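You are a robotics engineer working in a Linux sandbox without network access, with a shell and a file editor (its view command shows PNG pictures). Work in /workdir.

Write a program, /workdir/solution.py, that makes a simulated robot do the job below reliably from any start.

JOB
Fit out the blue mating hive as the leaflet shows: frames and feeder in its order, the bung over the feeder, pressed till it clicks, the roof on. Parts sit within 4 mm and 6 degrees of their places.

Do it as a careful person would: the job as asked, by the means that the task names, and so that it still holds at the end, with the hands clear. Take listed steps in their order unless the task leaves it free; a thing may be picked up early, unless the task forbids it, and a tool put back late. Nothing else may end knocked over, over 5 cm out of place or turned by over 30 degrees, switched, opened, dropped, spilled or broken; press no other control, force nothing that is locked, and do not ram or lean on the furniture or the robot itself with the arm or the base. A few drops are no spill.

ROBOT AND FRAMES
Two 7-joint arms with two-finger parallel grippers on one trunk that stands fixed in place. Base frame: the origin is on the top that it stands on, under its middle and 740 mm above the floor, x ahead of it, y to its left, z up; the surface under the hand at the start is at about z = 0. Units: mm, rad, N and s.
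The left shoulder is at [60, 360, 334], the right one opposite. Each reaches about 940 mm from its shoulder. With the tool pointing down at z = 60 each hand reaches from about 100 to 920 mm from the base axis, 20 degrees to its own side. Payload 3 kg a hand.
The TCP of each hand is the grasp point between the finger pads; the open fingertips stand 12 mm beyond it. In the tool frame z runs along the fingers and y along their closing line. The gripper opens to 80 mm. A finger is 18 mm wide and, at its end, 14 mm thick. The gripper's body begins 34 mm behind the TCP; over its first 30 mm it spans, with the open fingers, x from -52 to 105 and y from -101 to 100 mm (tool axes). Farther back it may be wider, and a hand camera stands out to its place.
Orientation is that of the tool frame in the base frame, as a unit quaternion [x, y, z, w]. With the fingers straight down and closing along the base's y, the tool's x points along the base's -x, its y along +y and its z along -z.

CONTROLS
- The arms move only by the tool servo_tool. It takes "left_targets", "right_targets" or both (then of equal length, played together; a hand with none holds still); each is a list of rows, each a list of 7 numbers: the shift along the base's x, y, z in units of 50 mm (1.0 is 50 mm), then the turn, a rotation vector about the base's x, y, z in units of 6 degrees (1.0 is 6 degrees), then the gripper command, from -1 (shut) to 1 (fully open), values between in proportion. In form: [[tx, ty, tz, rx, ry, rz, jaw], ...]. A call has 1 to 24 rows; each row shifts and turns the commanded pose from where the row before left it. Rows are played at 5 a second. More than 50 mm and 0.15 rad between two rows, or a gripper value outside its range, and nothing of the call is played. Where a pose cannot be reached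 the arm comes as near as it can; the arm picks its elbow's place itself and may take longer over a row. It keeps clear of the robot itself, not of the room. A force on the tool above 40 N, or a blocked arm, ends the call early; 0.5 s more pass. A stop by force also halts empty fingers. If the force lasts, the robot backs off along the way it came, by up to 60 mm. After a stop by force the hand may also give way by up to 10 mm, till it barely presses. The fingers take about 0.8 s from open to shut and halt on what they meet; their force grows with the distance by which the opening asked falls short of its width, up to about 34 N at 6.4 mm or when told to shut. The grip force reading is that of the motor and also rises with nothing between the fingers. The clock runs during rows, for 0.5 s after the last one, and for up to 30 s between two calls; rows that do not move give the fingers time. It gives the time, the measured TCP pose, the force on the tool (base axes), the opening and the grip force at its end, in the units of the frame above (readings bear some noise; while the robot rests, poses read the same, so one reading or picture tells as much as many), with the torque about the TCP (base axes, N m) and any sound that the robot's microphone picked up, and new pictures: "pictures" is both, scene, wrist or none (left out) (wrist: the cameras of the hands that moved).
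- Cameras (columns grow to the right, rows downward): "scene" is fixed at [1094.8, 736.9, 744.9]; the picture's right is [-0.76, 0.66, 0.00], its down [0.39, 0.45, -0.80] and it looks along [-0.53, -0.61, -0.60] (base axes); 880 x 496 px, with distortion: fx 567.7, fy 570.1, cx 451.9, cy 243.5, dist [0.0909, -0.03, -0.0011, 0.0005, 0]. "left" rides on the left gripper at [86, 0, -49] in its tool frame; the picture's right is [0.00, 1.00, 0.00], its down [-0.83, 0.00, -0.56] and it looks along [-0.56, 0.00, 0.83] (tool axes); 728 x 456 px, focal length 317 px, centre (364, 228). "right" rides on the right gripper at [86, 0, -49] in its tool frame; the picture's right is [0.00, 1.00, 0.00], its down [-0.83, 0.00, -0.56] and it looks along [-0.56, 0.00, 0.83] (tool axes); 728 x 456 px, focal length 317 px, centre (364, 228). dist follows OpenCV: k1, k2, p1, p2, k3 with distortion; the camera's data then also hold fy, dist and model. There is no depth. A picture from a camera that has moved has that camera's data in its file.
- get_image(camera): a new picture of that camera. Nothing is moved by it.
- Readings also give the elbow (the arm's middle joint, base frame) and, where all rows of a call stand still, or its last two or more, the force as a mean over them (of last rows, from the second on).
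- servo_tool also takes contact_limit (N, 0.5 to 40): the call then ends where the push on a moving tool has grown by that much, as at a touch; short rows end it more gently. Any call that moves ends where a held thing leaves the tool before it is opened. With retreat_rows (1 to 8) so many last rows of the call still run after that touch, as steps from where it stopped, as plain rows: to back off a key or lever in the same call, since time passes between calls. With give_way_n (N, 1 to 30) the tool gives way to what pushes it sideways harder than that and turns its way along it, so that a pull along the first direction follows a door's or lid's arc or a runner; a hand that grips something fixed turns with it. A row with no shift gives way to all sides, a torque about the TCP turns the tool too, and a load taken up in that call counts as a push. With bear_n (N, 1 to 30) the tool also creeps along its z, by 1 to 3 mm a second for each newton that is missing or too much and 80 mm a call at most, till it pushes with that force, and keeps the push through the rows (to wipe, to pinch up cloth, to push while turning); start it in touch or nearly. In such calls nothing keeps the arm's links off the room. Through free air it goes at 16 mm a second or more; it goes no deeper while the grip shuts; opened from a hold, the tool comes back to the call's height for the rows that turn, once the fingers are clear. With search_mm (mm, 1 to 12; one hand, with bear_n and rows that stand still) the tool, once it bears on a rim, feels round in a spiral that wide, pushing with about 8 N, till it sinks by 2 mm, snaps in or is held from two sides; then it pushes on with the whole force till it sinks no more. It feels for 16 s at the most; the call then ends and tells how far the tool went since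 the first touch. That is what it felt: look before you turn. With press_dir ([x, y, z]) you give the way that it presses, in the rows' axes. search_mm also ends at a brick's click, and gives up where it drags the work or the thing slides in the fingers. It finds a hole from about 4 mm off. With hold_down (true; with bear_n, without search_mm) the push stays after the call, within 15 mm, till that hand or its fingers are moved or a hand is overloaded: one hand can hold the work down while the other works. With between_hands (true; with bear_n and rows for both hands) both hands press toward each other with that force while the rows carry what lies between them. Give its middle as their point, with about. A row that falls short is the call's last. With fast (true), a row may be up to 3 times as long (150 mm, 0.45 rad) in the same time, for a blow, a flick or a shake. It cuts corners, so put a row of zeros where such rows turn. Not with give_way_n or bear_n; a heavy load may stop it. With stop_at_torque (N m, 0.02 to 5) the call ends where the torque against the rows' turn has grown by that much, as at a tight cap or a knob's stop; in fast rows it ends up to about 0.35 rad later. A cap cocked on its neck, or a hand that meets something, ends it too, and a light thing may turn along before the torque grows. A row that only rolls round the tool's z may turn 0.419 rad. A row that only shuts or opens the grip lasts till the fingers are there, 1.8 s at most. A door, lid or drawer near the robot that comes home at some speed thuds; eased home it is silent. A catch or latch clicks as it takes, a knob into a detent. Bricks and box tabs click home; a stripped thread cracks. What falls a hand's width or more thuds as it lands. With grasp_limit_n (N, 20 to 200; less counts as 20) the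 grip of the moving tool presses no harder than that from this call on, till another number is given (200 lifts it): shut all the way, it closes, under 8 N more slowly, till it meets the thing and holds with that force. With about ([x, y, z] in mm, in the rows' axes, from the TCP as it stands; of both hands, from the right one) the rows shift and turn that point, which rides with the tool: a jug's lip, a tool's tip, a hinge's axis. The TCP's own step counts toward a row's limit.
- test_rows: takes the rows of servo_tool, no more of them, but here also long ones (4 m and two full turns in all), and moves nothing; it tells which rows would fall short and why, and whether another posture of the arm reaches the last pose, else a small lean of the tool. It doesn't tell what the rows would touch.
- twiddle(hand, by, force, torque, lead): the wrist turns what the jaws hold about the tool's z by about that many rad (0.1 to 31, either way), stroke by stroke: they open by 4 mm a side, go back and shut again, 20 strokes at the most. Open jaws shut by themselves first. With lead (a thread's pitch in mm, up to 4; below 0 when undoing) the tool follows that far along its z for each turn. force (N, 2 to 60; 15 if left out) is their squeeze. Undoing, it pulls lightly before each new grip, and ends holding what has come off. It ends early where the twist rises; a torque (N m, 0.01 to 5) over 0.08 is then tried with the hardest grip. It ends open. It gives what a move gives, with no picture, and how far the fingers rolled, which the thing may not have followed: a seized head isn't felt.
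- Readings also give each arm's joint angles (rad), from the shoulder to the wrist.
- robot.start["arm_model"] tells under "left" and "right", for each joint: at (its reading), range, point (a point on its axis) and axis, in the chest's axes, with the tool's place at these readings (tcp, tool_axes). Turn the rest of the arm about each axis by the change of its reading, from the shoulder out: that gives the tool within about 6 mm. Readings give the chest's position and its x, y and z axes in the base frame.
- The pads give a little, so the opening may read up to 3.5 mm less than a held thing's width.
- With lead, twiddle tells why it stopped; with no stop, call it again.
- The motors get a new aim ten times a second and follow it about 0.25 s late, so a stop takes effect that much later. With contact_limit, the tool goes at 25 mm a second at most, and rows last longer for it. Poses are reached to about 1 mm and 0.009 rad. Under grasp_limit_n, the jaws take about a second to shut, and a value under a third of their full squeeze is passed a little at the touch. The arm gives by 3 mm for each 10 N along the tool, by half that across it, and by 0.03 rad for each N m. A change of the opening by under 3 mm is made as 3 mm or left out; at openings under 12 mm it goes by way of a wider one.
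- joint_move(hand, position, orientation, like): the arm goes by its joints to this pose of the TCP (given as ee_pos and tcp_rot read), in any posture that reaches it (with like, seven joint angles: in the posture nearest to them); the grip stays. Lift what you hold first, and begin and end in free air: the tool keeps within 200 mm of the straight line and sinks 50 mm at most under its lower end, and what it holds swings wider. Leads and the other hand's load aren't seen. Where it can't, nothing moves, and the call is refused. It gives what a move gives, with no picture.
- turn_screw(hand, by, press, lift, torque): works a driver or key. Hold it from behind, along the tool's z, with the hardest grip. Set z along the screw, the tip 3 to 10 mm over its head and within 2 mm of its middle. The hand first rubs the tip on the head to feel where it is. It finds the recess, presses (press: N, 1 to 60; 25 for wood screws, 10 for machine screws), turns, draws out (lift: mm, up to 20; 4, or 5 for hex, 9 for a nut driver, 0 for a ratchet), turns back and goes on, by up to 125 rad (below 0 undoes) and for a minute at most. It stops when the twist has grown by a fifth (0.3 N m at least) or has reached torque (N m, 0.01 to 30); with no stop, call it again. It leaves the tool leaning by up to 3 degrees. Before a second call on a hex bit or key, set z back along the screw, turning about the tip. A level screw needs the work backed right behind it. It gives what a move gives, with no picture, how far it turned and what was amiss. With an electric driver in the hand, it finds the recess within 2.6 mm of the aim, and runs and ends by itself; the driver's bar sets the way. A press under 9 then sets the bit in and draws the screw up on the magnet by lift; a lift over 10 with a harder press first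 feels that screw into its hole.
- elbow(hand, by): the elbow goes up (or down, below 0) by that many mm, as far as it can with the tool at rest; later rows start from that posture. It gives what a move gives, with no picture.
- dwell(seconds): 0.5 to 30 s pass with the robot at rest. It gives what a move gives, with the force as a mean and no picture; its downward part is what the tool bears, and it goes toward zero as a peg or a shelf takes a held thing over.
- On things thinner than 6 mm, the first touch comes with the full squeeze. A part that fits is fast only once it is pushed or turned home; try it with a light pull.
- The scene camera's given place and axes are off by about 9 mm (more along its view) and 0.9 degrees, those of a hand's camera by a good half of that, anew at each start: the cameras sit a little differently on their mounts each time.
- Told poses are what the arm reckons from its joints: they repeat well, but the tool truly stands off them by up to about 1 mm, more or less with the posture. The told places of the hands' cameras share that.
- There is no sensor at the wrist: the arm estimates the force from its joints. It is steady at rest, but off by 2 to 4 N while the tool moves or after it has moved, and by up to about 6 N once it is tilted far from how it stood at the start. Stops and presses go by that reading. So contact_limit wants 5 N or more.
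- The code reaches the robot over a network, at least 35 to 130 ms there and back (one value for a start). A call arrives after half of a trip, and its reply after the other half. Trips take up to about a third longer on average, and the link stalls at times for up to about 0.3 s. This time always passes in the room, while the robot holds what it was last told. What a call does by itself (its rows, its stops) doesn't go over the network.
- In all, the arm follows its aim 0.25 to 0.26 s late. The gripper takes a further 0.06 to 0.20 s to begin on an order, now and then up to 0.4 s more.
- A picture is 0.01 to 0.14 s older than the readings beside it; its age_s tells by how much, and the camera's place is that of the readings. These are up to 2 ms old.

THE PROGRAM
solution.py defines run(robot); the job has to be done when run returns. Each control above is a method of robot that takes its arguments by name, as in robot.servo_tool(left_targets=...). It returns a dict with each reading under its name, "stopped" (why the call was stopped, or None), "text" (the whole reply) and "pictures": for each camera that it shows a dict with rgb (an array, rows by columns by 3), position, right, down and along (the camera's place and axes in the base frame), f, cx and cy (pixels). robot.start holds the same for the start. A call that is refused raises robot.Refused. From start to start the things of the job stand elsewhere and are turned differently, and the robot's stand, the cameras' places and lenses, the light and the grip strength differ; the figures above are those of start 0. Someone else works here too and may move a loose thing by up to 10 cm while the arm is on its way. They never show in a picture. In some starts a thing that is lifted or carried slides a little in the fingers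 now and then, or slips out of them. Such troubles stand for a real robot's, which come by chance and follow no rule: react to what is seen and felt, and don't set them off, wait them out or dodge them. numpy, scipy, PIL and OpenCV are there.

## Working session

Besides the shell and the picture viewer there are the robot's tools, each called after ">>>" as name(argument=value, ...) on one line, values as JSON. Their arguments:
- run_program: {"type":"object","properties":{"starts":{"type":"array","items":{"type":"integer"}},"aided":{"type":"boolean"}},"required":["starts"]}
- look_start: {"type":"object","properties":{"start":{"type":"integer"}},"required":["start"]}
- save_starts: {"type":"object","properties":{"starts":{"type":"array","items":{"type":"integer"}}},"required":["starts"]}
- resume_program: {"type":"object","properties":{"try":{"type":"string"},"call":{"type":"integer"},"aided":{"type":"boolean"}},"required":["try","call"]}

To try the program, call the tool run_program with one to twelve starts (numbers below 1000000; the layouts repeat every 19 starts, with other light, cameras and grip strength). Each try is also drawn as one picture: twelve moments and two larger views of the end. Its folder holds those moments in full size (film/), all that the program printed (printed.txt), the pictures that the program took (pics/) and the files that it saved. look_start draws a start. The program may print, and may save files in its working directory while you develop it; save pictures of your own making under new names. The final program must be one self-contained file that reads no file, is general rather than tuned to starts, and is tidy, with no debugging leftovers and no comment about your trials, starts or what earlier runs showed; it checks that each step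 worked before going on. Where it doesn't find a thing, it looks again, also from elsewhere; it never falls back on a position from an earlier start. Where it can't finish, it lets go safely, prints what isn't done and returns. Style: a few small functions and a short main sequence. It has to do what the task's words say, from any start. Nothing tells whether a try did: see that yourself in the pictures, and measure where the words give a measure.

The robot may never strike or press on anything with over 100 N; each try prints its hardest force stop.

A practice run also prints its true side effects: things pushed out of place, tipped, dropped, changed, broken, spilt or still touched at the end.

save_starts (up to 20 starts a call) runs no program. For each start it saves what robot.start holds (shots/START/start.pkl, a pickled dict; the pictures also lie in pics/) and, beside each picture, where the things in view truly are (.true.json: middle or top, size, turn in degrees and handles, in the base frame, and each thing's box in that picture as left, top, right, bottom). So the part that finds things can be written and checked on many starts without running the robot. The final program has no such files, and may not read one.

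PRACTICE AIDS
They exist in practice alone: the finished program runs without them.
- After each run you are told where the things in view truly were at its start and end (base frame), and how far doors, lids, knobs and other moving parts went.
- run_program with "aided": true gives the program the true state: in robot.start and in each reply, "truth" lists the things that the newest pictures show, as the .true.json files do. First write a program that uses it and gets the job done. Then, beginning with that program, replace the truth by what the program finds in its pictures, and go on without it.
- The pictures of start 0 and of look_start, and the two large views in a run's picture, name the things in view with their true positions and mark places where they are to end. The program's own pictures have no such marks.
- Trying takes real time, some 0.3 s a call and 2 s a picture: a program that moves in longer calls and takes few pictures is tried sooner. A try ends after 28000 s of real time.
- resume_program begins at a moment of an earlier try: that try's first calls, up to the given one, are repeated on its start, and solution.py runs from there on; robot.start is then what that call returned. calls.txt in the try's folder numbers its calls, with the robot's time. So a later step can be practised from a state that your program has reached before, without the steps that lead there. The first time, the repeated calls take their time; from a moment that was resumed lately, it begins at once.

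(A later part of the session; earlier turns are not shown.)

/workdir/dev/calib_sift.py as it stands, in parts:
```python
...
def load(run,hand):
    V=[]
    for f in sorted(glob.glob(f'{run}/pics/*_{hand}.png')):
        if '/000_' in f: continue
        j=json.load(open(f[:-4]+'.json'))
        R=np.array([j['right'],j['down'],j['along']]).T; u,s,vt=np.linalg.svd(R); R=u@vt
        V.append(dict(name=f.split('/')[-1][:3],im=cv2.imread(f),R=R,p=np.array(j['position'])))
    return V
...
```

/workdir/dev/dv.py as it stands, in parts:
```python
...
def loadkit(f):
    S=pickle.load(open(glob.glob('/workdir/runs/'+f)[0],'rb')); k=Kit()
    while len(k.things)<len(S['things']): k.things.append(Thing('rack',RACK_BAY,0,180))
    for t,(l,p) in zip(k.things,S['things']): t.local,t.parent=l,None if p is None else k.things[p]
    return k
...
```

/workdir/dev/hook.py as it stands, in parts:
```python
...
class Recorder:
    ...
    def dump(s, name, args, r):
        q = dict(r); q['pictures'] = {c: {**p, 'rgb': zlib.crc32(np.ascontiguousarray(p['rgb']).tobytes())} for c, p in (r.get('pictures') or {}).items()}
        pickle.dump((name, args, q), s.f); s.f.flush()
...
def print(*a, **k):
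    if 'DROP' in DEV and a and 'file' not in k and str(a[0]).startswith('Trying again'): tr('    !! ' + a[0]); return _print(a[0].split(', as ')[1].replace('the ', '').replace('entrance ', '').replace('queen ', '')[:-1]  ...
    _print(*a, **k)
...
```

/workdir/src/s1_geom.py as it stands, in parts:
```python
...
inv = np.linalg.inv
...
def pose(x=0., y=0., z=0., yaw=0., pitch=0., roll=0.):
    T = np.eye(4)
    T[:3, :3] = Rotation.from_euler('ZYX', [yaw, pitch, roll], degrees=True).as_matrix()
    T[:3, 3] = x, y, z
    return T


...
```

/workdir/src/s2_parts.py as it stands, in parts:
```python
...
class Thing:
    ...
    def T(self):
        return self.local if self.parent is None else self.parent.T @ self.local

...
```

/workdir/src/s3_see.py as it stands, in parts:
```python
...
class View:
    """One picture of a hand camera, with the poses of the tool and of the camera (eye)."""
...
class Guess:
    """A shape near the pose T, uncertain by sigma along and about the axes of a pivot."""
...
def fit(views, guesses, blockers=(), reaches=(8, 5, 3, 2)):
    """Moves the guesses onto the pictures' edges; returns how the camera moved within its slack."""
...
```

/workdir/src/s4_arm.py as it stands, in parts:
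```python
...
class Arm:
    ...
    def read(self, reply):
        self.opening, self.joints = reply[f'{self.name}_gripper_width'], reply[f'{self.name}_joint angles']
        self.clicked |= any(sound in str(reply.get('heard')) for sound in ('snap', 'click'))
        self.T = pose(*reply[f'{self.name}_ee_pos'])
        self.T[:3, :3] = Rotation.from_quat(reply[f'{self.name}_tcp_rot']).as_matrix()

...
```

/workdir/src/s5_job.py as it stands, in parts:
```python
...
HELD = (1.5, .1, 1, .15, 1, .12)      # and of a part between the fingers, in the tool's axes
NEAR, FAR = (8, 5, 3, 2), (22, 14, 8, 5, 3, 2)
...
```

```bash
cd /workdir; cat src/s1_geom.py src/s2_parts.py
```

```text
"""Fits out the mating hive: floor slide, entrance block, frames, crown board, queen cage, bung, roof.

Things are found by fitting models of their edges to the hand cameras' pictures. A held part is lined
up with its place in one picture that shows both. Poses are 4 x 4 matrices; units are mm and degrees.
"""
from bisect import bisect
from collections import Counter
from contextlib import suppress
from dataclasses import dataclass, field, replace
from functools import cache
from itertools import chain, pairwise, product, repeat

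import cv2
import numpy as np
from scipy.spatial import ConvexHull
from scipy.spatial.transform import Rotation

inv = np.linalg.inv
norm = np.linalg.norm


class Setback(Exception):
    """A step did not work."""


# ---------------------------------------------------------------- poses

def pose(x=0., y=0., z=0., yaw=0., pitch=0., roll=0.):
    T = np.eye(4)
    T[:3, :3] = Rotation.from_euler('ZYX', [yaw, pitch, roll], degrees=True).as_matrix()
    T[:3, 3] = x, y, z
    return T


def twist(step):
    """The pose for a shift and a rotation vector."""
    T = np.eye(4)
    T[:3, :3] = cv2.Rodrigues(np.radians(step[3:]))[0]
    T[:3, 3] = step[:3]
    return T


def step_between(A, B):
    """The shift and the rotation vector, in the base's axes, that lead from pose A to pose B."""
    turn = Rotation.from_matrix(B[:3, :3] @ A[:3, :3].T)
    return np.r_[B[:3, 3] - A[:3, 3], turn.as_rotvec(degrees=True)]


def close(A, B, distance, angle):
    step = step_between(A, B)
    return norm(step[:3]) <= distance and norm(step[3:]) <= angle


def apply(T, points):
    return np.asarray(points, float) @ T[:3, :3].T + T[:3, 3]


def heading(T):
    return np.degrees(np.arctan2(T[1, 0], T[0, 0]))


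def tilt(T):
    return np.degrees(np.arccos(np.clip(T[2, 2], -1, 1)))


def wrap(angle):
    return (angle + 180) % 360 - 180


def raised(T, height):
    return pose(z=height) @ T


def unspun(T):
    """The pose of a round thing, spun about its axis till its y is level."""
    return pose(*T[:3, 3], np.degrees(np.arctan2(T[1, 2], T[0, 2])), tilt(T))


DOWN = pose(pitch=180)


def tool(x, y, z, yaw=0., lean=0., roll=0.):
    """A tool pose. At yaw 0 the camera is on the robot's side; a lean above 0 lifts the camera."""
    return pose(x, y, z, yaw, lean, roll) @ DOWN


def tool_angles(T):
    return Rotation.from_matrix((T @ DOWN)[:3, :3]).as_euler('ZYX', degrees=True)


# ---------------------------------------------------------------- shapes

XY, XZ, YZ = (0, 1, 2), (0, 2, 1), (1, 2, 0)


def prism(outline, low, high, axes=XY):
    corners = np.zeros((2, len(outline), 3))
    corners[:, :, axes[:2]] = outline
    corners[:, :, axes[2]] = [[low], [high]]
    return corners


def rectangle(x0, x1, y0, y1):
    return [(x0, y0), (x1, y0), (x1, y1), (x0, y1)]


def circle(x, radius):
    return [(x + radius * np.cos(a), radius * np.sin(a)) for a in np.arange(24) * np.pi / 12]


def tongue(half, length, cut_x, cut_y):
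    """Outline of a plate whose leading corners are cut off."""
    right = [(half, 0), (half, length - cut_y), (half - cut_x, length)]
    return right + [(-x, y) for x, y in right[::-1]]


def box(x0, x1, y0, y1, z0, z1):
    return prism(rectangle(x0, x1, y0, y1), z0, z1)


def cone(low, high, low_radius, high_radius):
    return np.array([prism(circle(0, r), z, z)[0] for z, r in ((low, low_radius), (high, high_radius))])


def loop(outline, level, axes=XY):
    ring = prism(outline, level, level, axes)[0]
    return list(zip(ring, np.roll(ring, -1, 0)))


class Shape:
    """Convex solids, whose edges count where they form the outline, and lines that count on a face.

    Cores are solids that have no edges to look for but the given rims. Bulk only takes room and hides things.
    """

    def __init__(self, solids, lines=(), colour=None, spacing=4., cores=(), rims=(), bulk=()):
        self.solids, self.lines, self.colour, self.outlined = solids, lines, colour, len(solids) + len(cores)
        bodies = [s.reshape(-1, 3) for s in [*solids, *cores, *bulk]]
        self.corners = np.concatenate(bodies)
        self.middle = (self.corners.min(0) + self.corners.max(0)) / 2
        self.radius = norm(self.corners[:, :2], axis=1).max()
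        self.planes = [np.unique(ConvexHull(b).equations.round(6), axis=0) for b in bodies]
        edges = [(a, b, True) for a, b in lines] + [(a, b, False) for a, b in rims]
        for low, high in solids:
            for starts, ends in ((low, np.roll(low, -1, 0)), (high, np.roll(high, -1, 0)), (low, high)):
                edges += [(a, b, False) for a, b in zip(starts, ends)]
        samples = []
        for a, b, marked in edges:
            a, way = np.array(a, float), np.subtract(b, a)
            count = max(1, int(norm(way) / spacing))
            samples += [(a + way * (k + .5) / count, way / norm(way), marked) for k in range(count)]
        self.points, self.tangents, self.marked = map(np.array, zip(*samples))

    def entry(self, T, eye, targets, bodies=None):
        """How far along each ray from eye (0) to its target (1) the shape begins; inf for a miss."""
        back = inv(T)
        eye = apply(back, eye)
        rays = apply(back, targets) - eye
        first = np.full(len(rays), np.inf)
        for planes in self.planes[:bodies]:
            slope = planes[:, :3] @ rays.T + 1e-12
            cross = -(planes[:, :3] @ eye + planes[:, 3])[:, None] / slope
            enter = np.where(slope < 0, cross, 0).max(0)
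            leave = np.where(slope > 0, cross, np.inf).min(0)
            first = np.minimum(first, np.where(enter < leave, enter, np.inf))
        return first

    def tops(self, points):
        """The height of the shape over these points; -inf beside it."""
        return 1e6 * (1 - self.entry(np.eye(4), [0, 0, 1e6], points * [1, 1, 0]))

    def gap(self, T, points):
        """The least distance, up to 30, of the points from the shape and from the room beneath it."""
        corners = apply(T, self.corners)
        near = (points < corners.max(0) + 30).all(1) & (points[:, :2] > corners.min(0)[:2] - 30).all(1)
        local = apply(inv(T), points[near]).T
        sides = [p[p[:, :3] @ T[2, :3] > -.5] for p in self.planes]
        return min((p[:, :3] @ local + p[:, 3:]).max(0).min(initial=30) for p in sides)

    def lying(self, turn):
        """Its pose when it is turned like this and rests on the plane z = 0, its middle over the origin."""
        corners = apply(turn, self.corners)
        x, y, _ = (corners.min(0) + corners.max(0)) / 2
        return pose(-x, -y, -corners[:, 2].min()) @ turn


def hive_shape():
    walls = [box(-134, 134, -78, -69.3, 12, 157), box(-134, 134, 69.3, 78, 12, 157),
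             box(-134, -124.8, -78, 78, 12, 157), box(124.8, 134, -78, 78, 12, 157)]
    lining = [box(-134, 134, -78, -58, 12, 138), box(-134, 134, 58, 78, 12, 138), box(-134, 134, -78, 78, 12, 20),
              box(-134, -118, -78, 78, 12, 150), box(118, 134, -78, 78, 12, 150)]
    rim = loop(rectangle(-134, 134, -78, 78), 157) + loop(rectangle(-124.8, 124.8, -69.3, 69.3), 157)
    notches = [((x + side, 58 * end, 149.5), (x + side, 67.5 * end, 149.5))
               for x, side, end in product(range(-90, 91, 36), (-9.5, 9.5), (-1, 1))]
    landing = rectangle(28.4, 112, -95.5, -78)
    front = (loop(rectangle(-76.2, 76.2, 20.2, 29.5), -78, XZ) + loop(rectangle(34.6, 105.8, 44, 61.6), -78, XZ)[1:]
             + loop(landing, 38) + loop(landing, 44))
    return Shape(walls + [prism(landing, 38, 44)], rim + notches + front, 'blue', 4, lining)


def frame_shape(colour):
    """The top bar's short ends alone tell where it is lengthwise, so they count three times."""
    bar, trough = rectangle(-9, 9, -67, 67), rectangle(-11.8, 11.8, -53, 53)
    solids, sides, ends = [prism(bar, -10, 0)], loop(bar, 0)[1::2], 2 * (loop(bar, 0) + loop(bar, -10))[::2]
    if colour != 'green':
        return Shape(solids, sides, colour, 3, rims=ends, bulk=[box(-8, 8, -53, 53, -94, -10)])
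    return Shape(solids, sides + loop(rectangle(-5.35, 5.35, -19.8, 19.8), 0), colour, 3, [prism(trough, -30, -11.5)],
                 ends + loop(trough, -11.5), [prism(trough, -94, -30)])


def crown_shape():
    lines = (loop(rectangle(-43, -29, -17.5, 17.5), 8) + loop(circle(90, 13), 8)
             + loop(rectangle(11.3, 25.8, -34, 34), 28) + loop(rectangle(-124, 124, -68.5, 68.5), 8))
    return Shape([box(-124, 124, -68.5, 68.5, 0, 8), box(11.3, 25.8, -34, 34, 8, 28)], lines, 'wood')


def fitted_crown_shape():
    """In the hive the board's outer edges cannot be told from the hive's, so its two openings stand for it."""
    slot, hole = rectangle(-43, -29, -17.5, 17.5), circle(90, 13)
    ring = [prism([a[:2], b[:2], d[:2], c[:2]], 0, 8) for (a, b), (c, d) in zip(loop(hole, 0), loop(circle(90, 25), 0))]
    bars = [box(*xs, -68.5, 68.5, 0, 8) for xs in ((-124, -43), (-29, 76), (104, 124))]
    rails = [box(-124, 124, *ys, 0, 8) for ys in ((-68.5, -17.5), (17.5, 68.5))]
    return Shape([], colour='wood', spacing=1.5, cores=[*ring, *bars, *rails, box(11.3, 25.8, -34, 34, 8, 28)],
                 rims=[edge for outline in (slot, hole) for z in (0, 8) for edge in loop(outline, z)])


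def roof_shape():
    gable = [(-92, 22), (92, 22), (92, 24), (0, 57), (-92, 24)]
    lines = (loop(rectangle(-60, 60, -7.7, 7.7), 78) + [((-146, 0, 57), (146, 0, 57))]
             + loop(gable, -146, YZ)[2:4] + loop(gable, 146, YZ)[2:4] + loop(rectangle(-146, 146, -92, 92), 24)[::2])
    return Shape([prism(gable, -146, 146, YZ), box(-60, 60, -7.7, 7.7, 54, 78), box(-140, 140, -86, 86, 0, 22)],
                 lines, 'metal')


SLIDE = Shape([prism(tongue(75.5, 130, 3.4, 8), 0, 7.2), box(-40, 40, -5, 0, 0, 13), box(-6, 6, -46, -5, 0, 21.5)],
              colour='white', spacing=3)
BLOCK = Shape([prism(tongue(35, 19, 2.6, 3), 9.5, 13), prism(tongue(35, 16.6, 2.6, 1), 9.5, 16),
               box(-35, 10, 0, 18.5, 0, 9.5), box(26, 35, 0, 18.5, 0, 9.5), box(-38.8, 38.8, -4, 0, 9.5, 20),
               box(-6, 6, -28.8, -4, 0, 17.8)], colour='red', spacing=2)
CAGE = Shape([box(-6.5, 6.5, -17, 17, 0, 52.5), box(-11, 11, -22, 22, 52.5, 55.4), box(-6.2, 6.2, -16, 16, 55.4, 72)],
             colour='orange', spacing=2)
BUNG = Shape([cone(0, 8, 11, 12.5), cone(8, 20, 17, 17), cone(20, 22, 17, 15.7)], loop(circle(0, 11), 0), 'brown', 2)
STAND = Shape([box(5, 75, -24, 24, 18, 66), box(-80, 80, -28, 28, 10, 18)],
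              loop(rectangle(5, 75, -24, 24), 66) + loop(rectangle(-80, 80, -28, 28), 18), 'wood', 3)
RACK_BAY = Shape([box(-24, 24, -73, -54, -116, -11), box(-24, 24, 54, 73, -116, -11)])

FINGER = Shape([box(-11, 11, -2, 17, -14, 14), prism([(3, -14), (17, -14), (33, -45), (3, -45)], -13, 13, YZ)])
HAND = Shape([box(-23, 23, -101, 101, -105, -34), box(-8, 8, -101, 101, -105, -34), box(-52, 32, -18, 18, -80, -42),
              box(70, 105, -15, 15, -85, -48), box(30, 70, -15, 15, -85, -60), box(-55, 55, -55, 55, -230, -105)],
             spacing=9)
WRIST = Shape([prism(circle(88, 55), -110, 110, XZ)], spacing=30)
FINGERTIP = Shape([box(-9, 9, 0, 14, -3, 12), box(-12, 12, 0, 29, -34, -22)], spacing=6)


# ---------------------------------------------------------------- things

@dataclass(eq=False)
class Handle:
    """Two faces by which a part is taken, in the axes of the ground that the part lies on."""
    tips: tuple                         # where the fingertips go
    width: float
    opening: float                      # of the fingers on their way to it
    yaws: tuple = (90, -90)
    leans: tuple = (0, 15, -15, 28)
    rises: tuple = (0,)                 # how much higher it may be gripped where room is short
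    cants: tuple = (0,)                 # sideways tilts of the hand that the part follows when it is gripped
    lie: np.ndarray = field(default_factory=pose)
    fallen: Shape = None                # the part as it lies, if that is not upright

    def holds(self):
        """Poses of the tool in the part's axes, each after how much it is disliked."""
        for yaw, lean, rise in product(self.yaws, self.leans, self.rises):
            length = 12 * np.cos(np.radians(lean)) + 9 * abs(np.sin(np.radians(lean)))
            hold = inv(self.lie) @ raised(tool(*self.tips, yaw, lean), length + rise)
            yield abs(lean) / 2 + 2 * rise + self.width / 2, hold


def fallen(shape, spin, pitch, pinch, width):
    """The handle at a point of a part that has fallen over."""
    lie = shape.lying(pose(pitch=pitch) @ pose(yaw=spin))
    x, _, z = apply(lie, pinch)
    solids, lines = [[apply(lie, piece) for piece in pieces] for pieces in (shape.solids, shape.lines)]
    low = max(2.5, z - 12)
    return Handle((x, 0, low), width, width + 20, (0, 180), (62, 48, 35, 0, -28, -45), (0, max(3, z - 5 - low)),
                  lie=lie, fallen=Shape(solids, lines, shape.colour, 2))


@dataclass(eq=False)
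class Thing:
    """Something on the table. Its pose T follows its parent, which is an arm, another thing or none."""
    name: str
    shape: Shape
    floor: float            # the height of its origin when it stands on its mat
    turn: int               # the turn after which it looks the same
    handles: tuple = ()     # it is fitted by the first
    local = None
    parent = None

    @property
    def T(self):
        return self.local if self.parent is None else self.parent.T @ self.local

    def put(self, T, parent=None):
        self.parent, self.local = parent, T if parent is None else inv(parent.T) @ T

    def forms(self):
        """The ways in which it can lie, upright first: the shape that it has then, and its pose in that shape."""
        return {self.shape: np.eye(4), **{handle.fallen: handle.lie for handle in self.handles if handle.fallen}}.items()

    def form(self, T):
        return min(self.forms(), key=lambda form: tilt(T @ inv(form[1])))

    def upright(self):
        return self.form(self.T)[0] is self.shape

    def flat(self):
        return pose(*self.T[:2, 3], self.floor, heading(self.T))


@dataclass(eq=False)
class Part(Thing):
    """A thing that is fitted into its host."""
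    host: Thing = None
    seat: np.ndarray = None
    depth: float = 0        # how far it goes into the host
    stops: tuple = ()       # two distances from the seat at which it is lined up
    way: tuple = (0, 0, 1)  # the way out of the host
    short: float = 0        # the last of its way, which the fingertips push
    droop: float = 0        # how far it may swing down about its handle
    peg: bool = False       # it goes into a hole that can be felt for
    fitted: Shape = None    # what is seen of it in its seat, if that is not its shape
    home: np.ndarray = None
    astray: bool = False    # it has to be looked for

    def hold(self):
        return next(self.handles[0].holds())[1]

    def seats(self):
        return [self.seat @ pose(yaw=yaw) for yaw in range(0, 360, max(self.turn, 60)) if self.host]

    def outside(self, seat, distance):
        """Its pose at a distance before a seat."""
        return self.host.T @ pose(*np.multiply(self.way, distance)) @ seat

    def distance(self, seat):
        """How far it still has to go into its host."""
        return (apply(inv(self.host.T), self.T[:3, 3]) - seat[:3, 3]) @ self.way

    def settle(self, leeway=3):
        """Tells whether it is in its seat; if so, it goes with its host from now on."""
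        for seat in self.seats():
            goal = self.outside(seat, 0)
            if abs(self.distance(seat)) < 2.5 and close(self.T, goal, leeway, 5):
                self.put(goal, self.host)
                self.floor, self.shape = goal[2, 3], self.fitted or self.shape
                return True
        return False


def frame(hive, x, colour):
    name, grip = ('feeder', 10) if colour == 'green' else (f'{colour} frame', 13.5)
    bar = Handle((0, 0, -grip), 18, 23.5, rises=(0, grip - 8), cants=(0, 5, -5, 9, -9, 12, -12))
    return Part(name, frame_shape(colour), 116, 180, [bar], hive, pose(x, 0, 150), 8, (125, 24))


def drawer_handles(y, lean):
    """A hand gets a part into the hive's front at one lean only; elsewhere it is free."""
    return [Handle((0, y, 2.5), 12, 32, [90], [lean]), Handle((0, y, 2.5), 12, 32)]


class Kit:
    """The hive and its parts, as the leaflet shows them."""

    def __init__(self):
        hive = self.hive = Part('hive body', hive_shape(), 0, 180, [Handle((0, 68, 116), 20, 50, (0, 180))])
        self.slide = Part('floor slide', SLIDE, 10, 360, drawer_handles(-35, -20),
                          hive, pose(0, -78, 21.3), 130, (162, 139), (0, -1, 0), short=13, droop=30)
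        handles = [*drawer_handles(-21, -28), Handle((0, -5, 2.5), 47.5, 66, (0, 180)),
                   *(fallen(BLOCK, -90, pitch, (0, -21, 9), 12) for pitch in (90, 163))]
        self.block = Part('entrance block', BLOCK, 10, 360, handles,
                          hive, pose(70.2, -78, 44.8), 19, (48, 27), (0, -1, 0), short=13, droop=30)
        self.frames = [frame(hive, 36 * k - 90, colour)
                       for k, colour in enumerate(('yellow', 'brown', 'brown', 'yellow', 'yellow', 'green'))]
        self.crown = Part('crown board', crown_shape(), 10, 360, [Handle((18.5, 0, 11), 14.5, 36)],
                          hive, pose(z=150), 7, (100, 18), fitted=fitted_crown_shape())
        handles = [Handle((0, 0, 58), 12.4, 32), fallen(CAGE, 0, 85, (0, 0, 69), 32),
                   fallen(CAGE, 90, 84.5, (0, 0, 69), 12.4)]
        self.cage = Part('queen cage', CAGE, 11, 180, handles, self.crown, pose(-36, 0, -44.5), 52.5, (90, 62), peg=True)
        tipped, rolling, upturned = (fallen(BUNG, 0, pitch, (0, 0, 15), 34) for pitch in (53, 90, 180))
        by_its_ends = replace(rolling, tips=(0, 0, 5), width=22, opening=36, yaws=(90, -90), leans=(0, 20, -20))
        handles = [Handle((0, 0, 10.5), 34, 52, range(0, 360, 30), rises=(0, 2)), tipped, rolling, upturned, by_its_ends]
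        self.bung = Part('bung', BUNG, 21, 1, handles, self.crown, pose(90), 8, (50, 20), peg=True)
        self.roof = Part('roof', roof_shape(), 11, 180, [Handle((0, 0, 60), 15.5, 36, (0, 180))],
                         hive, pose(z=147), 12, (60, 25))
        self.parts = [self.slide, self.block, *self.frames, self.crown, self.cage, self.bung, self.roof]
        self.stand = Thing('stand', STAND, 0, 360)
        self.things = [hive, *self.parts, self.stand]
        self.mat = None     # where the slide lay at first

    def placed(self, *but):
        """Shape and pose of all things whose place is known."""
        return [(t.shape, t.T) for t in self.things if t.local is not None and t not in but]

    def room(self, points, *but):
        """How far the points keep from all things."""
        return min([30] + [shape.gap(T, points) for shape, T in self.placed(*but)])
```

```bash
cd /workdir; cat src/s3_see.py; cat dev/build.py dev/ed.py; cat v/t68.py v/t69.py
```

```text
# ---------------------------------------------------------------- seeing

# The ranges of log(red / green), log(blue / green) and log(green).
COLOURS = {'blue': [(-.7, .08), (-.22, .7), (2, 6)], 'white': [(-.04, .2), (-.32, .05), (4.9, 6)],
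           'red': [(.72, 2), (-.5, 0), (2, 6)], 'orange': [(.56, 1.5), (-2, -.55), (3, 6)],
           'yellow': [(0, .28), (-1.6, -.55), (4.6, 6)], 'green': [(-1.5, -.25), (-1.6, -.35), (2, 6)],
           'brown': [(.28, .65), (-.54, -.05), (2, 4.5)], 'wood': [(.28, .62), (-1, -.48), (3.5, 6)],
           'metal': [(-.1, .27), (-.44, .1), (2, 6)]}


def likeness(rgb, colour):
    """0 to 1 for each pixel: how well it suits the named colour."""
    r, g, b = np.moveaxis(np.log(rgb + 6), -1, 0)
    fits = [np.clip(1 + np.minimum(value - low, high - value) / fade, 0, 1)
            for value, (low, high), fade in zip((r - g, b - g, g), COLOURS[colour], (.08, .12, .3))]
    return fits[0] * fits[1] * fits[2]


class View:
    """One picture of a hand camera, with the poses of the tool and of the camera (eye)."""

    def __init__(self, picture, tool_pose, mount, opening, slack=(.5, .15)):
        self.rgb, self.slack = picture['rgb'].astype(np.float32), slack
        self.focus, self.centre = picture['f'], np.array([picture['cx'], picture['cy']]) - .5
        self.tool, self.eye = tool_pose, tool_pose @ mount
        self.area = (180, 760), (self.eye[1, 3] - 560, self.eye[1, 3] + 560)
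        self.fingers = [(FINGER, tool_pose @ pose(yaw=turn) @ pose(y=opening / 2)) for turn in (0, 180)]

    def project(self, points, eye):
        local = apply(inv(eye), points)
        return local[..., :2] / np.maximum(local[..., 2:], 1) * self.focus + self.centre

    def inside(self, pixels):
        return ((pixels > 4) & (pixels < np.array(self.rgb.shape[1::-1]) - 5)).all(-1)

    def sample(self, pixels):
        pixels = pixels.astype(np.float32)
        return cv2.remap(self.rgb, pixels[..., 0], pixels[..., 1], cv2.INTER_LINEAR, None, cv2.BORDER_REPLICATE)

    def shows(self, points, eye, blockers):
        """Which of the points are in the picture and hidden by nothing."""
        shown = self.inside(self.project(points, eye)) & ((points - eye[:3, 3]) @ eye[:3, 2] > 20)
        limit = 1 - .8 / norm(points - eye[:3, 3], axis=1)
        for shape, T in [*blockers, *self.fingers]:
            shown[shown] = shape.entry(T, eye[:3, 3], points[shown]) > limit[shown]
        return shown


def visible_edges(view, eye, shape, T, blockers):
    """The shape's edge points that this view should show: index, pixel, outward normal, on the outline."""
    points = apply(T, shape.points)
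    index = np.flatnonzero(view.shows(points, eye, [(shape, T), *blockers]))
    points = points[index]
    pixels = view.project(points, eye)
    along = view.project(points + shape.tangents[index] @ T[:3, :3].T, eye) - pixels
    grain = norm(points - eye[:3, 3], axis=1) / view.focus
    normals = along @ [[0, 1], [-1, 0]] / (norm(along, axis=1, keepdims=True) + 1e-9)
    aside = normals @ eye[:3, :2].T * .7 * grain[:, None]
    before, behind = [np.isfinite(shape.entry(T, eye[:3, 3], points + s * aside, shape.outlined)) for s in (1, -1)]
    normals[before] *= -1
    outline = before != behind
    use = np.where(shape.marked[index], before & behind, outline) & (norm(along, axis=1) * grain > .25)
    return index[use], pixels[use], normals[use], outline[use]


def match_edges(view, eye, shape, T, blockers, reach):
    """Pairs model edge points with picture edges up to reach pixels off: index, pixel, normal, score.

    Also counts the points that were looked for.
    """
    index, pixels, normals, outline = visible_edges(view, eye, shape, T, blockers)
    if not len(index):
        return index, pixels, normals, np.zeros(0), 0
    offsets = np.arange(-2 * reach - 8, 2 * reach + 9) / 2
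    across = pixels[:, None] + offsets[:, None] * normals[:, None]
    along = (normals @ [[0, 1], [-1, 0]])[:, None]
    profile = sum(view.sample(across + s * along) for s in (-1.5, 0, 1.5)) / 3
    change = norm(profile[:, 4:] - profile[:, :-4], axis=2)
    before, step, after = change[:, 3:-5], change[:, 4:-4], change[:, 5:-3]
    contrast = step / (norm(profile[:, 6:-6], axis=2) + 60)
    suits = likeness(profile, shape.colour)
    border = np.where(outline[:, None], suits[:, 1:-11] * (1 - suits[:, 11:-1]), 0)
    score = np.sqrt(contrast) * (.25 + border) * np.exp(-(offsets[6:-6] / reach) ** 2)
    score *= (step >= before) & (step > after) & (contrast > .035)
    pick = np.arange(len(index)), score.argmax(1)
    bend = np.minimum(before[pick] - 2 * step[pick] + after[pick], -1e-6)
    shift = offsets[6:-6][pick[1]] + .25 * (before[pick] - after[pick]) / bend
    found = score[pick] > 0
    return index[found], (pixels + shift[:, None] * normals)[found], normals[found], score[pick][found], len(index)


def solve(residuals, sigma, start, softness):
    """Robust least squares for parameters that have a zero-mean prior of the given spread."""
    x = start.copy()
    r = residuals(x)
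    J = np.array([(residuals(x + 1e-3 * e) - r) / 1e-3 for e in np.eye(len(x))]).T
    for _ in range(5):
        weighted = J.T / (1 + (r / softness) ** 2) ** 2 / (2 * softness) ** 2
        x -= np.linalg.solve(weighted @ J + np.diag(sigma ** -2.), weighted @ r + x / sigma ** 2)
        r = residuals(x)
    return x


@dataclass
class Guess:
    """A shape near the pose T, uncertain by sigma along and about the axes of a pivot."""
    shape: Shape
    T: np.ndarray
    sigma: tuple
    pivot: np.ndarray = None
    found: int = 0
    sought: int = 0
    score: float = 0

    def moved(self, step):
        pivot = self.T if self.pivot is None else self.pivot
        return pivot @ twist(step) @ inv(pivot) @ self.T

    @property
    def support(self):
        """The share of its edges that were found."""
        return self.found / (self.sought + 5)

    @property
    def clarity(self):
        """How plainly its edges show, by their contrast and colour."""
        return self.score / (self.sought + 5)


def fit(views, guesses, blockers=(), reaches=(8, 5, 3, 2)):
    """Moves the guesses onto the pictures' edges; returns how the camera moved within its slack."""
    spreads = [np.repeat(views[0].slack, 3)] + [np.repeat((.3, .06), 3) / (1 if len(views) > 1 else 100)] * len(views)
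    sigma = np.concatenate(spreads + [g.sigma for g in guesses])
    x = np.zeros(len(sigma))

    def unpack(x):
        shared, *steps = x.reshape(-1, 6)
        return ([v.eye @ twist(shared) @ twist(s) for v, s in zip(views, steps)],
                [g.moved(s) for g, s in zip(guesses, steps[len(views):])])

    def errors(x):
        eyes, poses = unpack(x)
        return [((views[i].project(apply(poses[j], guesses[j].shape.points[index]), eyes[i]) - pixels) * normals).sum(1)
                for (i, j), (index, pixels, normals, *_) in matches.items()]

    for reach in reaches:
        eyes, poses = unpack(x)
        placed = [(g.shape, T) for g, T in zip(guesses, poses)]
        matches = {(i, j): match_edges(views[i], eyes[i], *placed[j], [*placed[:j], *placed[j + 1:], *blockers], reach)
                   for i, j in product(range(len(views)), range(len(guesses)))}
        x = solve(lambda x: np.concatenate(errors(x)), sigma, x, reach / 2.5)
    for ((_, j), (*_, scores, sought)), error in zip(matches.items(), errors(x)):
        guesses[j].found += (abs(error) < 1).sum()
        guesses[j].score += scores[abs(error) < 1].sum()
        guesses[j].sought += sought
    for guess, T in zip(guesses, unpack(x)[1]):
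        guess.T = T
    return twist(x[:6])


@cache
def top_probes(shape):
    """Points on the shape's upper edges with their directions, and points on its upper faces."""
    on_top = (abs(shape.tops(shape.points * .998) - shape.points[:, 2]) < 1) | shape.marked
    edges = np.flatnonzero(on_top & (shape.points[:, 2] > shape.tops(shape.points * 1.002) - 1)
                           & (abs(shape.tangents[:, 2]) < .5))
    edges = edges[::max(1, len(edges) // 70)]
    faces = np.random.default_rng(0).uniform(shape.corners.min(0), shape.corners.max(0), (600, 3))
    faces[:, 2] = shape.tops(faces)
    faces = faces[np.isfinite(faces[:, 2])][:40]
    return shape.points[edges], np.arctan2(shape.tangents[edges, 1], shape.tangents[edges, 0]), faces


def rectified(view, xs, ys, z, colour):
    """Maps of a level plane: how well each cell suits an edge in 12 directions, and the colour."""
    pixels = view.project(np.stack(np.broadcast_arrays(xs[:, None], ys, z), -1), view.eye)
    flat = view.sample(pixels)
    dx, dy = np.gradient(np.log(flat + 25), axis=(0, 1))
    xx, xy, yy = [(a * b).sum(2) for a, b in ((dx, dx), (dx, dy), (dy, dy))]
    shown = view.inside(pixels)
    even, odd = [cv2.blur(m * shown / (xx + yy + .02), (2, 2)) for m in (yy - xx, -2 * xy)]
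    maps = [even * np.cos(a) + odd * np.sin(a) for a in np.arange(12) * np.pi / 6]
    return np.float32(maps + [likeness(flat, colour) * shown])


def search(view, shape, z, area, turn, count):
    """The likeliest poses of an upright shape at height z in an area; it repeats after the given turn."""
    cell = 1.6 + shape.radius / 80
    pad = int(shape.radius / cell) + 2
    xs, ys = [np.arange(low - pad * cell, high + pad * cell, cell) for low, high in area]
    edges, directions, faces = top_probes(shape)
    probes = np.vstack([edges, faces])
    levels, layers = np.unique(((probes[:, 2] - probes[:, 2].max()) / 6).round(), return_inverse=True)
    maps = [rectified(view, xs, ys, z + probes[layers == k, 2].mean(), shape.colour) for k in range(len(levels))]
    rows, columns = len(xs) - 2 * pad, len(ys) - 2 * pad
    best, best_yaw = np.zeros((2, rows, columns), np.float32)
    for yaw in np.arange(0, turn, np.degrees(1.6 * cell / shape.radius)):
        cells = (apply(pose(yaw=yaw), probes)[:, :2] / cell).round().astype(int) + pad
        kinds = np.r_[((np.degrees(directions) + yaw) / 15).round().astype(int) % 12, [12] * len(faces)]
        sums = np.zeros((2, rows, columns), np.float32)
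        for layer, kind, (i, j) in zip(layers, kinds, cells):
            sums[kind // 12] += maps[layer][kind, i:i + rows, j:j + columns]
        score = sums[0] * abs(sums[0]) * (sums[1] + 10)
        best_yaw[score > best] = yaw
        best = np.maximum(best, score)
    peaks = np.argwhere((best == cv2.dilate(best, np.ones((7, 7)))) & (best > .25 * best.max()))
    peaks = peaks[np.argsort(-best[tuple(peaks.T)])[:count]]
    return [pose(xs[i + pad], ys[j + pad], z, best_yaw[i, j]) for i, j in peaks]


def tint(view, shape, T, blockers):
    """How well the upper faces of a shape at T have its colour, as far as they are seen."""
    points = apply(T, top_probes(shape)[2])
    points = points[view.shows(points, view.eye, [(shape, T), *blockers])]
    if not len(points):
        return 0.
    return likeness(view.sample(view.project(points, view.eye)[None]), shape.colour).mean()


def covered_table(views, blockers, area):
    """The points of the table in an area that no view shows as bare wood, as far as they are seen."""
    cells = np.mgrid[slice(*area[0], 3), slice(*area[1], 3), :1][..., 0].transpose(1, 2, 0).astype(float)
    seen, bare = np.zeros((2, *cells.shape[:2]), bool)
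    for view in views:
        shown = view.shows(cells.reshape(-1, 3), view.eye, blockers).reshape(seen.shape)
        red, _, blue = np.moveaxis(np.log(view.sample(view.project(cells, view.eye)) + 6), -1, 0)
        seen |= shown
        bare |= shown & (red - blue > .7 * np.percentile((red - blue)[shown], 75)) if shown.any() else False
    return cells[cv2.morphologyEx(np.uint8(seen & ~bare), cv2.MORPH_OPEN, np.ones((5, 5))) > 0]
# python3 dev/build.py [final | only=<layout>:<i,j,..>;... | state=<file>]
import sys,glob,base64,pickle
src=''.join(open(f).read() for f in sorted(glob.glob('/workdir/src/s[1-9]*.py')))
if 'final' not in sys.argv:
    cfg=''
    for a in sys.argv[1:]:
        k,v=a.split('=',1)
        if k=='only':
            for item in v.split(';'):
                l,ids=item.split(':'); key=0 if l=='*' else round(pickle.load(open(f'/workdir/shots/{l}/start.pkl','rb'))['left_ee_pos'][1])
                cfg+=f"DEV['ONLY'][{key}]={[int(i) for i in ids.split(',') if i]}\n"
        if k=='drop': cfg+=f"DEV['DROP']=[{v}]\n"
        if k in('cycles','rows'): cfg+=f"DEV['{k.upper()}']={v}\n"
        if k=='seed': cfg+=f"DEV['SEED']={v}\n"
        if k=='repeat': cfg+=f"DEV['REPEAT'],DEV['ERR']={v}\n"
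        if k=='state': cfg+=f"DEV['STATE']={base64.b64encode(open(v,'rb').read())!r}\n"
    src+=open('/workdir/dev/hook.py').read().replace('#DEVCONFIG\n',cfg)
open('/workdir/solution.py','w').write(src); compile(src,'s','exec'); print(len(src.splitlines()),'lines')
class Ed:
    def __init__(s,p): s.p='/workdir/'+p; s.s=open(s.p).read()
    def rep(s,a,b):
        assert s.s.count(a)==1,(s.s.count(a),a); s.s=s.s.replace(a,b); return s.save()
    def between(s,a,b,new):
        i=s.s.index(a); j=s.s.index(b,i) if b else len(s.s); s.s=s.s[:i]+new+s.s[j:]; return s.save()
    def save(s): open(s.p,'w').write(s.s); return s
G,P,S,A,J=[Ed('src/'+f) for f in ('s1_geom.py','s2_parts.py','s3_see.py','s4_arm.py','s5_job.py')]
# frames: confirm and line_up against truth, with lengthwise errors put in.  prefix half
exec(open('dev/dv.py').read())
import re
cv2.setNumThreads(1)
class St:
    def look(s): return s.v
    def move(s,*a): pass
def toolT(r,h):
    T=pose(*r[h+'_ee_pos']); T[:3,:3]=Rotation.from_quat(r[h+'_tcp_rot']).as_matrix(); return T

out=[]; part=sys.argv[1]
for r in pickle.load(open('v/frames.pkl','rb'))[int(sys.argv[2])::2]:
    k=loadkit(f"{r['run']}/state_{r['i']}_*"); p=k.parts[r['i']]; row=dict(run=r['run'],i=r['i'],e0=r['e0'],c=[],l=[]); Tt,loc=r['Tt'],r['loc']; v=View(*r['c']); a=St()
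    for d in (0,4,-4,8,-8) if 'c' in part else ():
        p.put(Tt@pose(y=d)); s,T=measure(k,v,p,[p.T,p.flat()]); row['c'].append((apply(inv(Tt),T[:3,3])[1],s))
    for q in r['l'] if 'l' in part else ():
        a.v=View(*q); a.T=a.v.tool; H=k.hive.T
        for d in (0,3,-3,6,-6):
            p.parent,p.local=a,pose(d)@loc; k.hive.put(H)
            try: line_up(k,a,p); row['l'].append(p.local[0,3]-loc[0,3])
            except Setback: row['l'].append(99)
    out.append(row)
pickle.dump(out,open(f'v/t68_{sys.argv[2]}.pkl','wb'))
import pickle,numpy as np
np.set_printoptions(suppress=True,linewidth=200,precision=1)
R=pickle.load(open('v/t68_0.pkl','rb'))+pickle.load(open('v/t68_1.pkl','rb'))
print('survey err',np.percentile([abs(r['e0']) for r in R],[50,90,100]),[(r['run'][-2:],r['i'],round(r['e0'],1)) for r in R if abs(r['e0'])>2.5])
for name,ids in (('yellow',(2,5,6)),('brown',(3,4)),('green',(7,))):
    Q=[r for r in R if r['i'] in ids]; C=np.array([r['c'] for r in Q]); Lu=np.array([r['l'] for r in Q if len(r['l'])==10])
    print(name,len(Q),'confirm bad',(abs(C[...,0])>1.6).sum(0),'support',np.percentile(C[:,0,1]*100,[0,10,50]),'| line bad',(abs(Lu)>1.8).sum(0),'lost',(Lu==99).sum(0),'sd %.2f'%np.std(Lu[:,5]))
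```

```bash
cd /workdir; cat > v/t70.py <<'EOF'
# record clarity of the lengthwise starts for each prior error
exec(open('dev/dv.py').read())
cv2.setNumThreads(1)
out=[]
for r in pickle.load(open('v/frames.pkl','rb'))[int(sys.argv[1])::2]:
    k=loadkit(f"{r['run']}/state_{r['i']}_*"); p=k.parts[r['i']]; loc=r['loc']
    for n,q in enumerate(r['l'][:2]):
        v=View(*q); T=v.tool; row=[]
        for d in range(-12,13,3):
            g=Guess(p.shape,T@pose(d)@loc,HELD,T); fit([v],[g],(),(12,*NEAR))
            row.append((g.clarity,g.support,(inv(T)@g.T)[0,3]-loc[0,3]))
        out.append((r['run'],r['i'],n,np.array(row)))
pickle.dump(out,open(f'v/t70_{sys.argv[1]}.pkl','wb'))
EOF
export OMP_NUM_THREADS=1; time (python3 v/t70.py 0 & python3 v/t70.py 1; wait)
cat > v/t71.py <<'EOF'
import pickle,numpy as np
R=pickle.load(open('v/t70_0.pkl','rb'))+pickle.load(open('v/t70_1.pkl','rb'))
for n in (0,1):
  for bias in (1,1.06,1.12,1.2,1.3,9):
    bad=np.zeros(5,int)
    for run,i,m,row in R:
        if m!=n: continue
        for c,d in enumerate((0,1,-1,2,-2)):
            idx=[4+d+s for s in (0,1,-1,2,-2)]; cl=row[idx,0].copy(); cl[0]*=bias
            j=idx[int(cl.argmax())]
            if row[j,1]<.55: j=idx[0]
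            bad[c]+=abs(row[j,2])>1.8
    print(n,bias,bad,sum(m==n for _,_,m,_ in R))
EOF
python3 v/t71.py
```

```text
0 1 [6 8 6 7 4] 66
0 1.06 [ 2  9  8 11  7] 66
0 1.12 [ 2 13  8 15  7] 66
0 1.2 [ 0 19 17 20 15] 66
0 1.3 [ 0 24 29 25 24] 66
0 9 [ 0 54 65 66 66] 66
1 1 [2 2 2 2 1] 66
1 1.06 [1 2 2 2 1] 66
1 1.12 [1 2 2 2 1] 66
1 1.2 [1 2 3 4 2] 66
1 1.3 [1 2 6 6 5] 66
1 9 [ 0 43 61 66 66] 66
real	0m46.317s
user	1m22.760s
sys	0m0.881s
```

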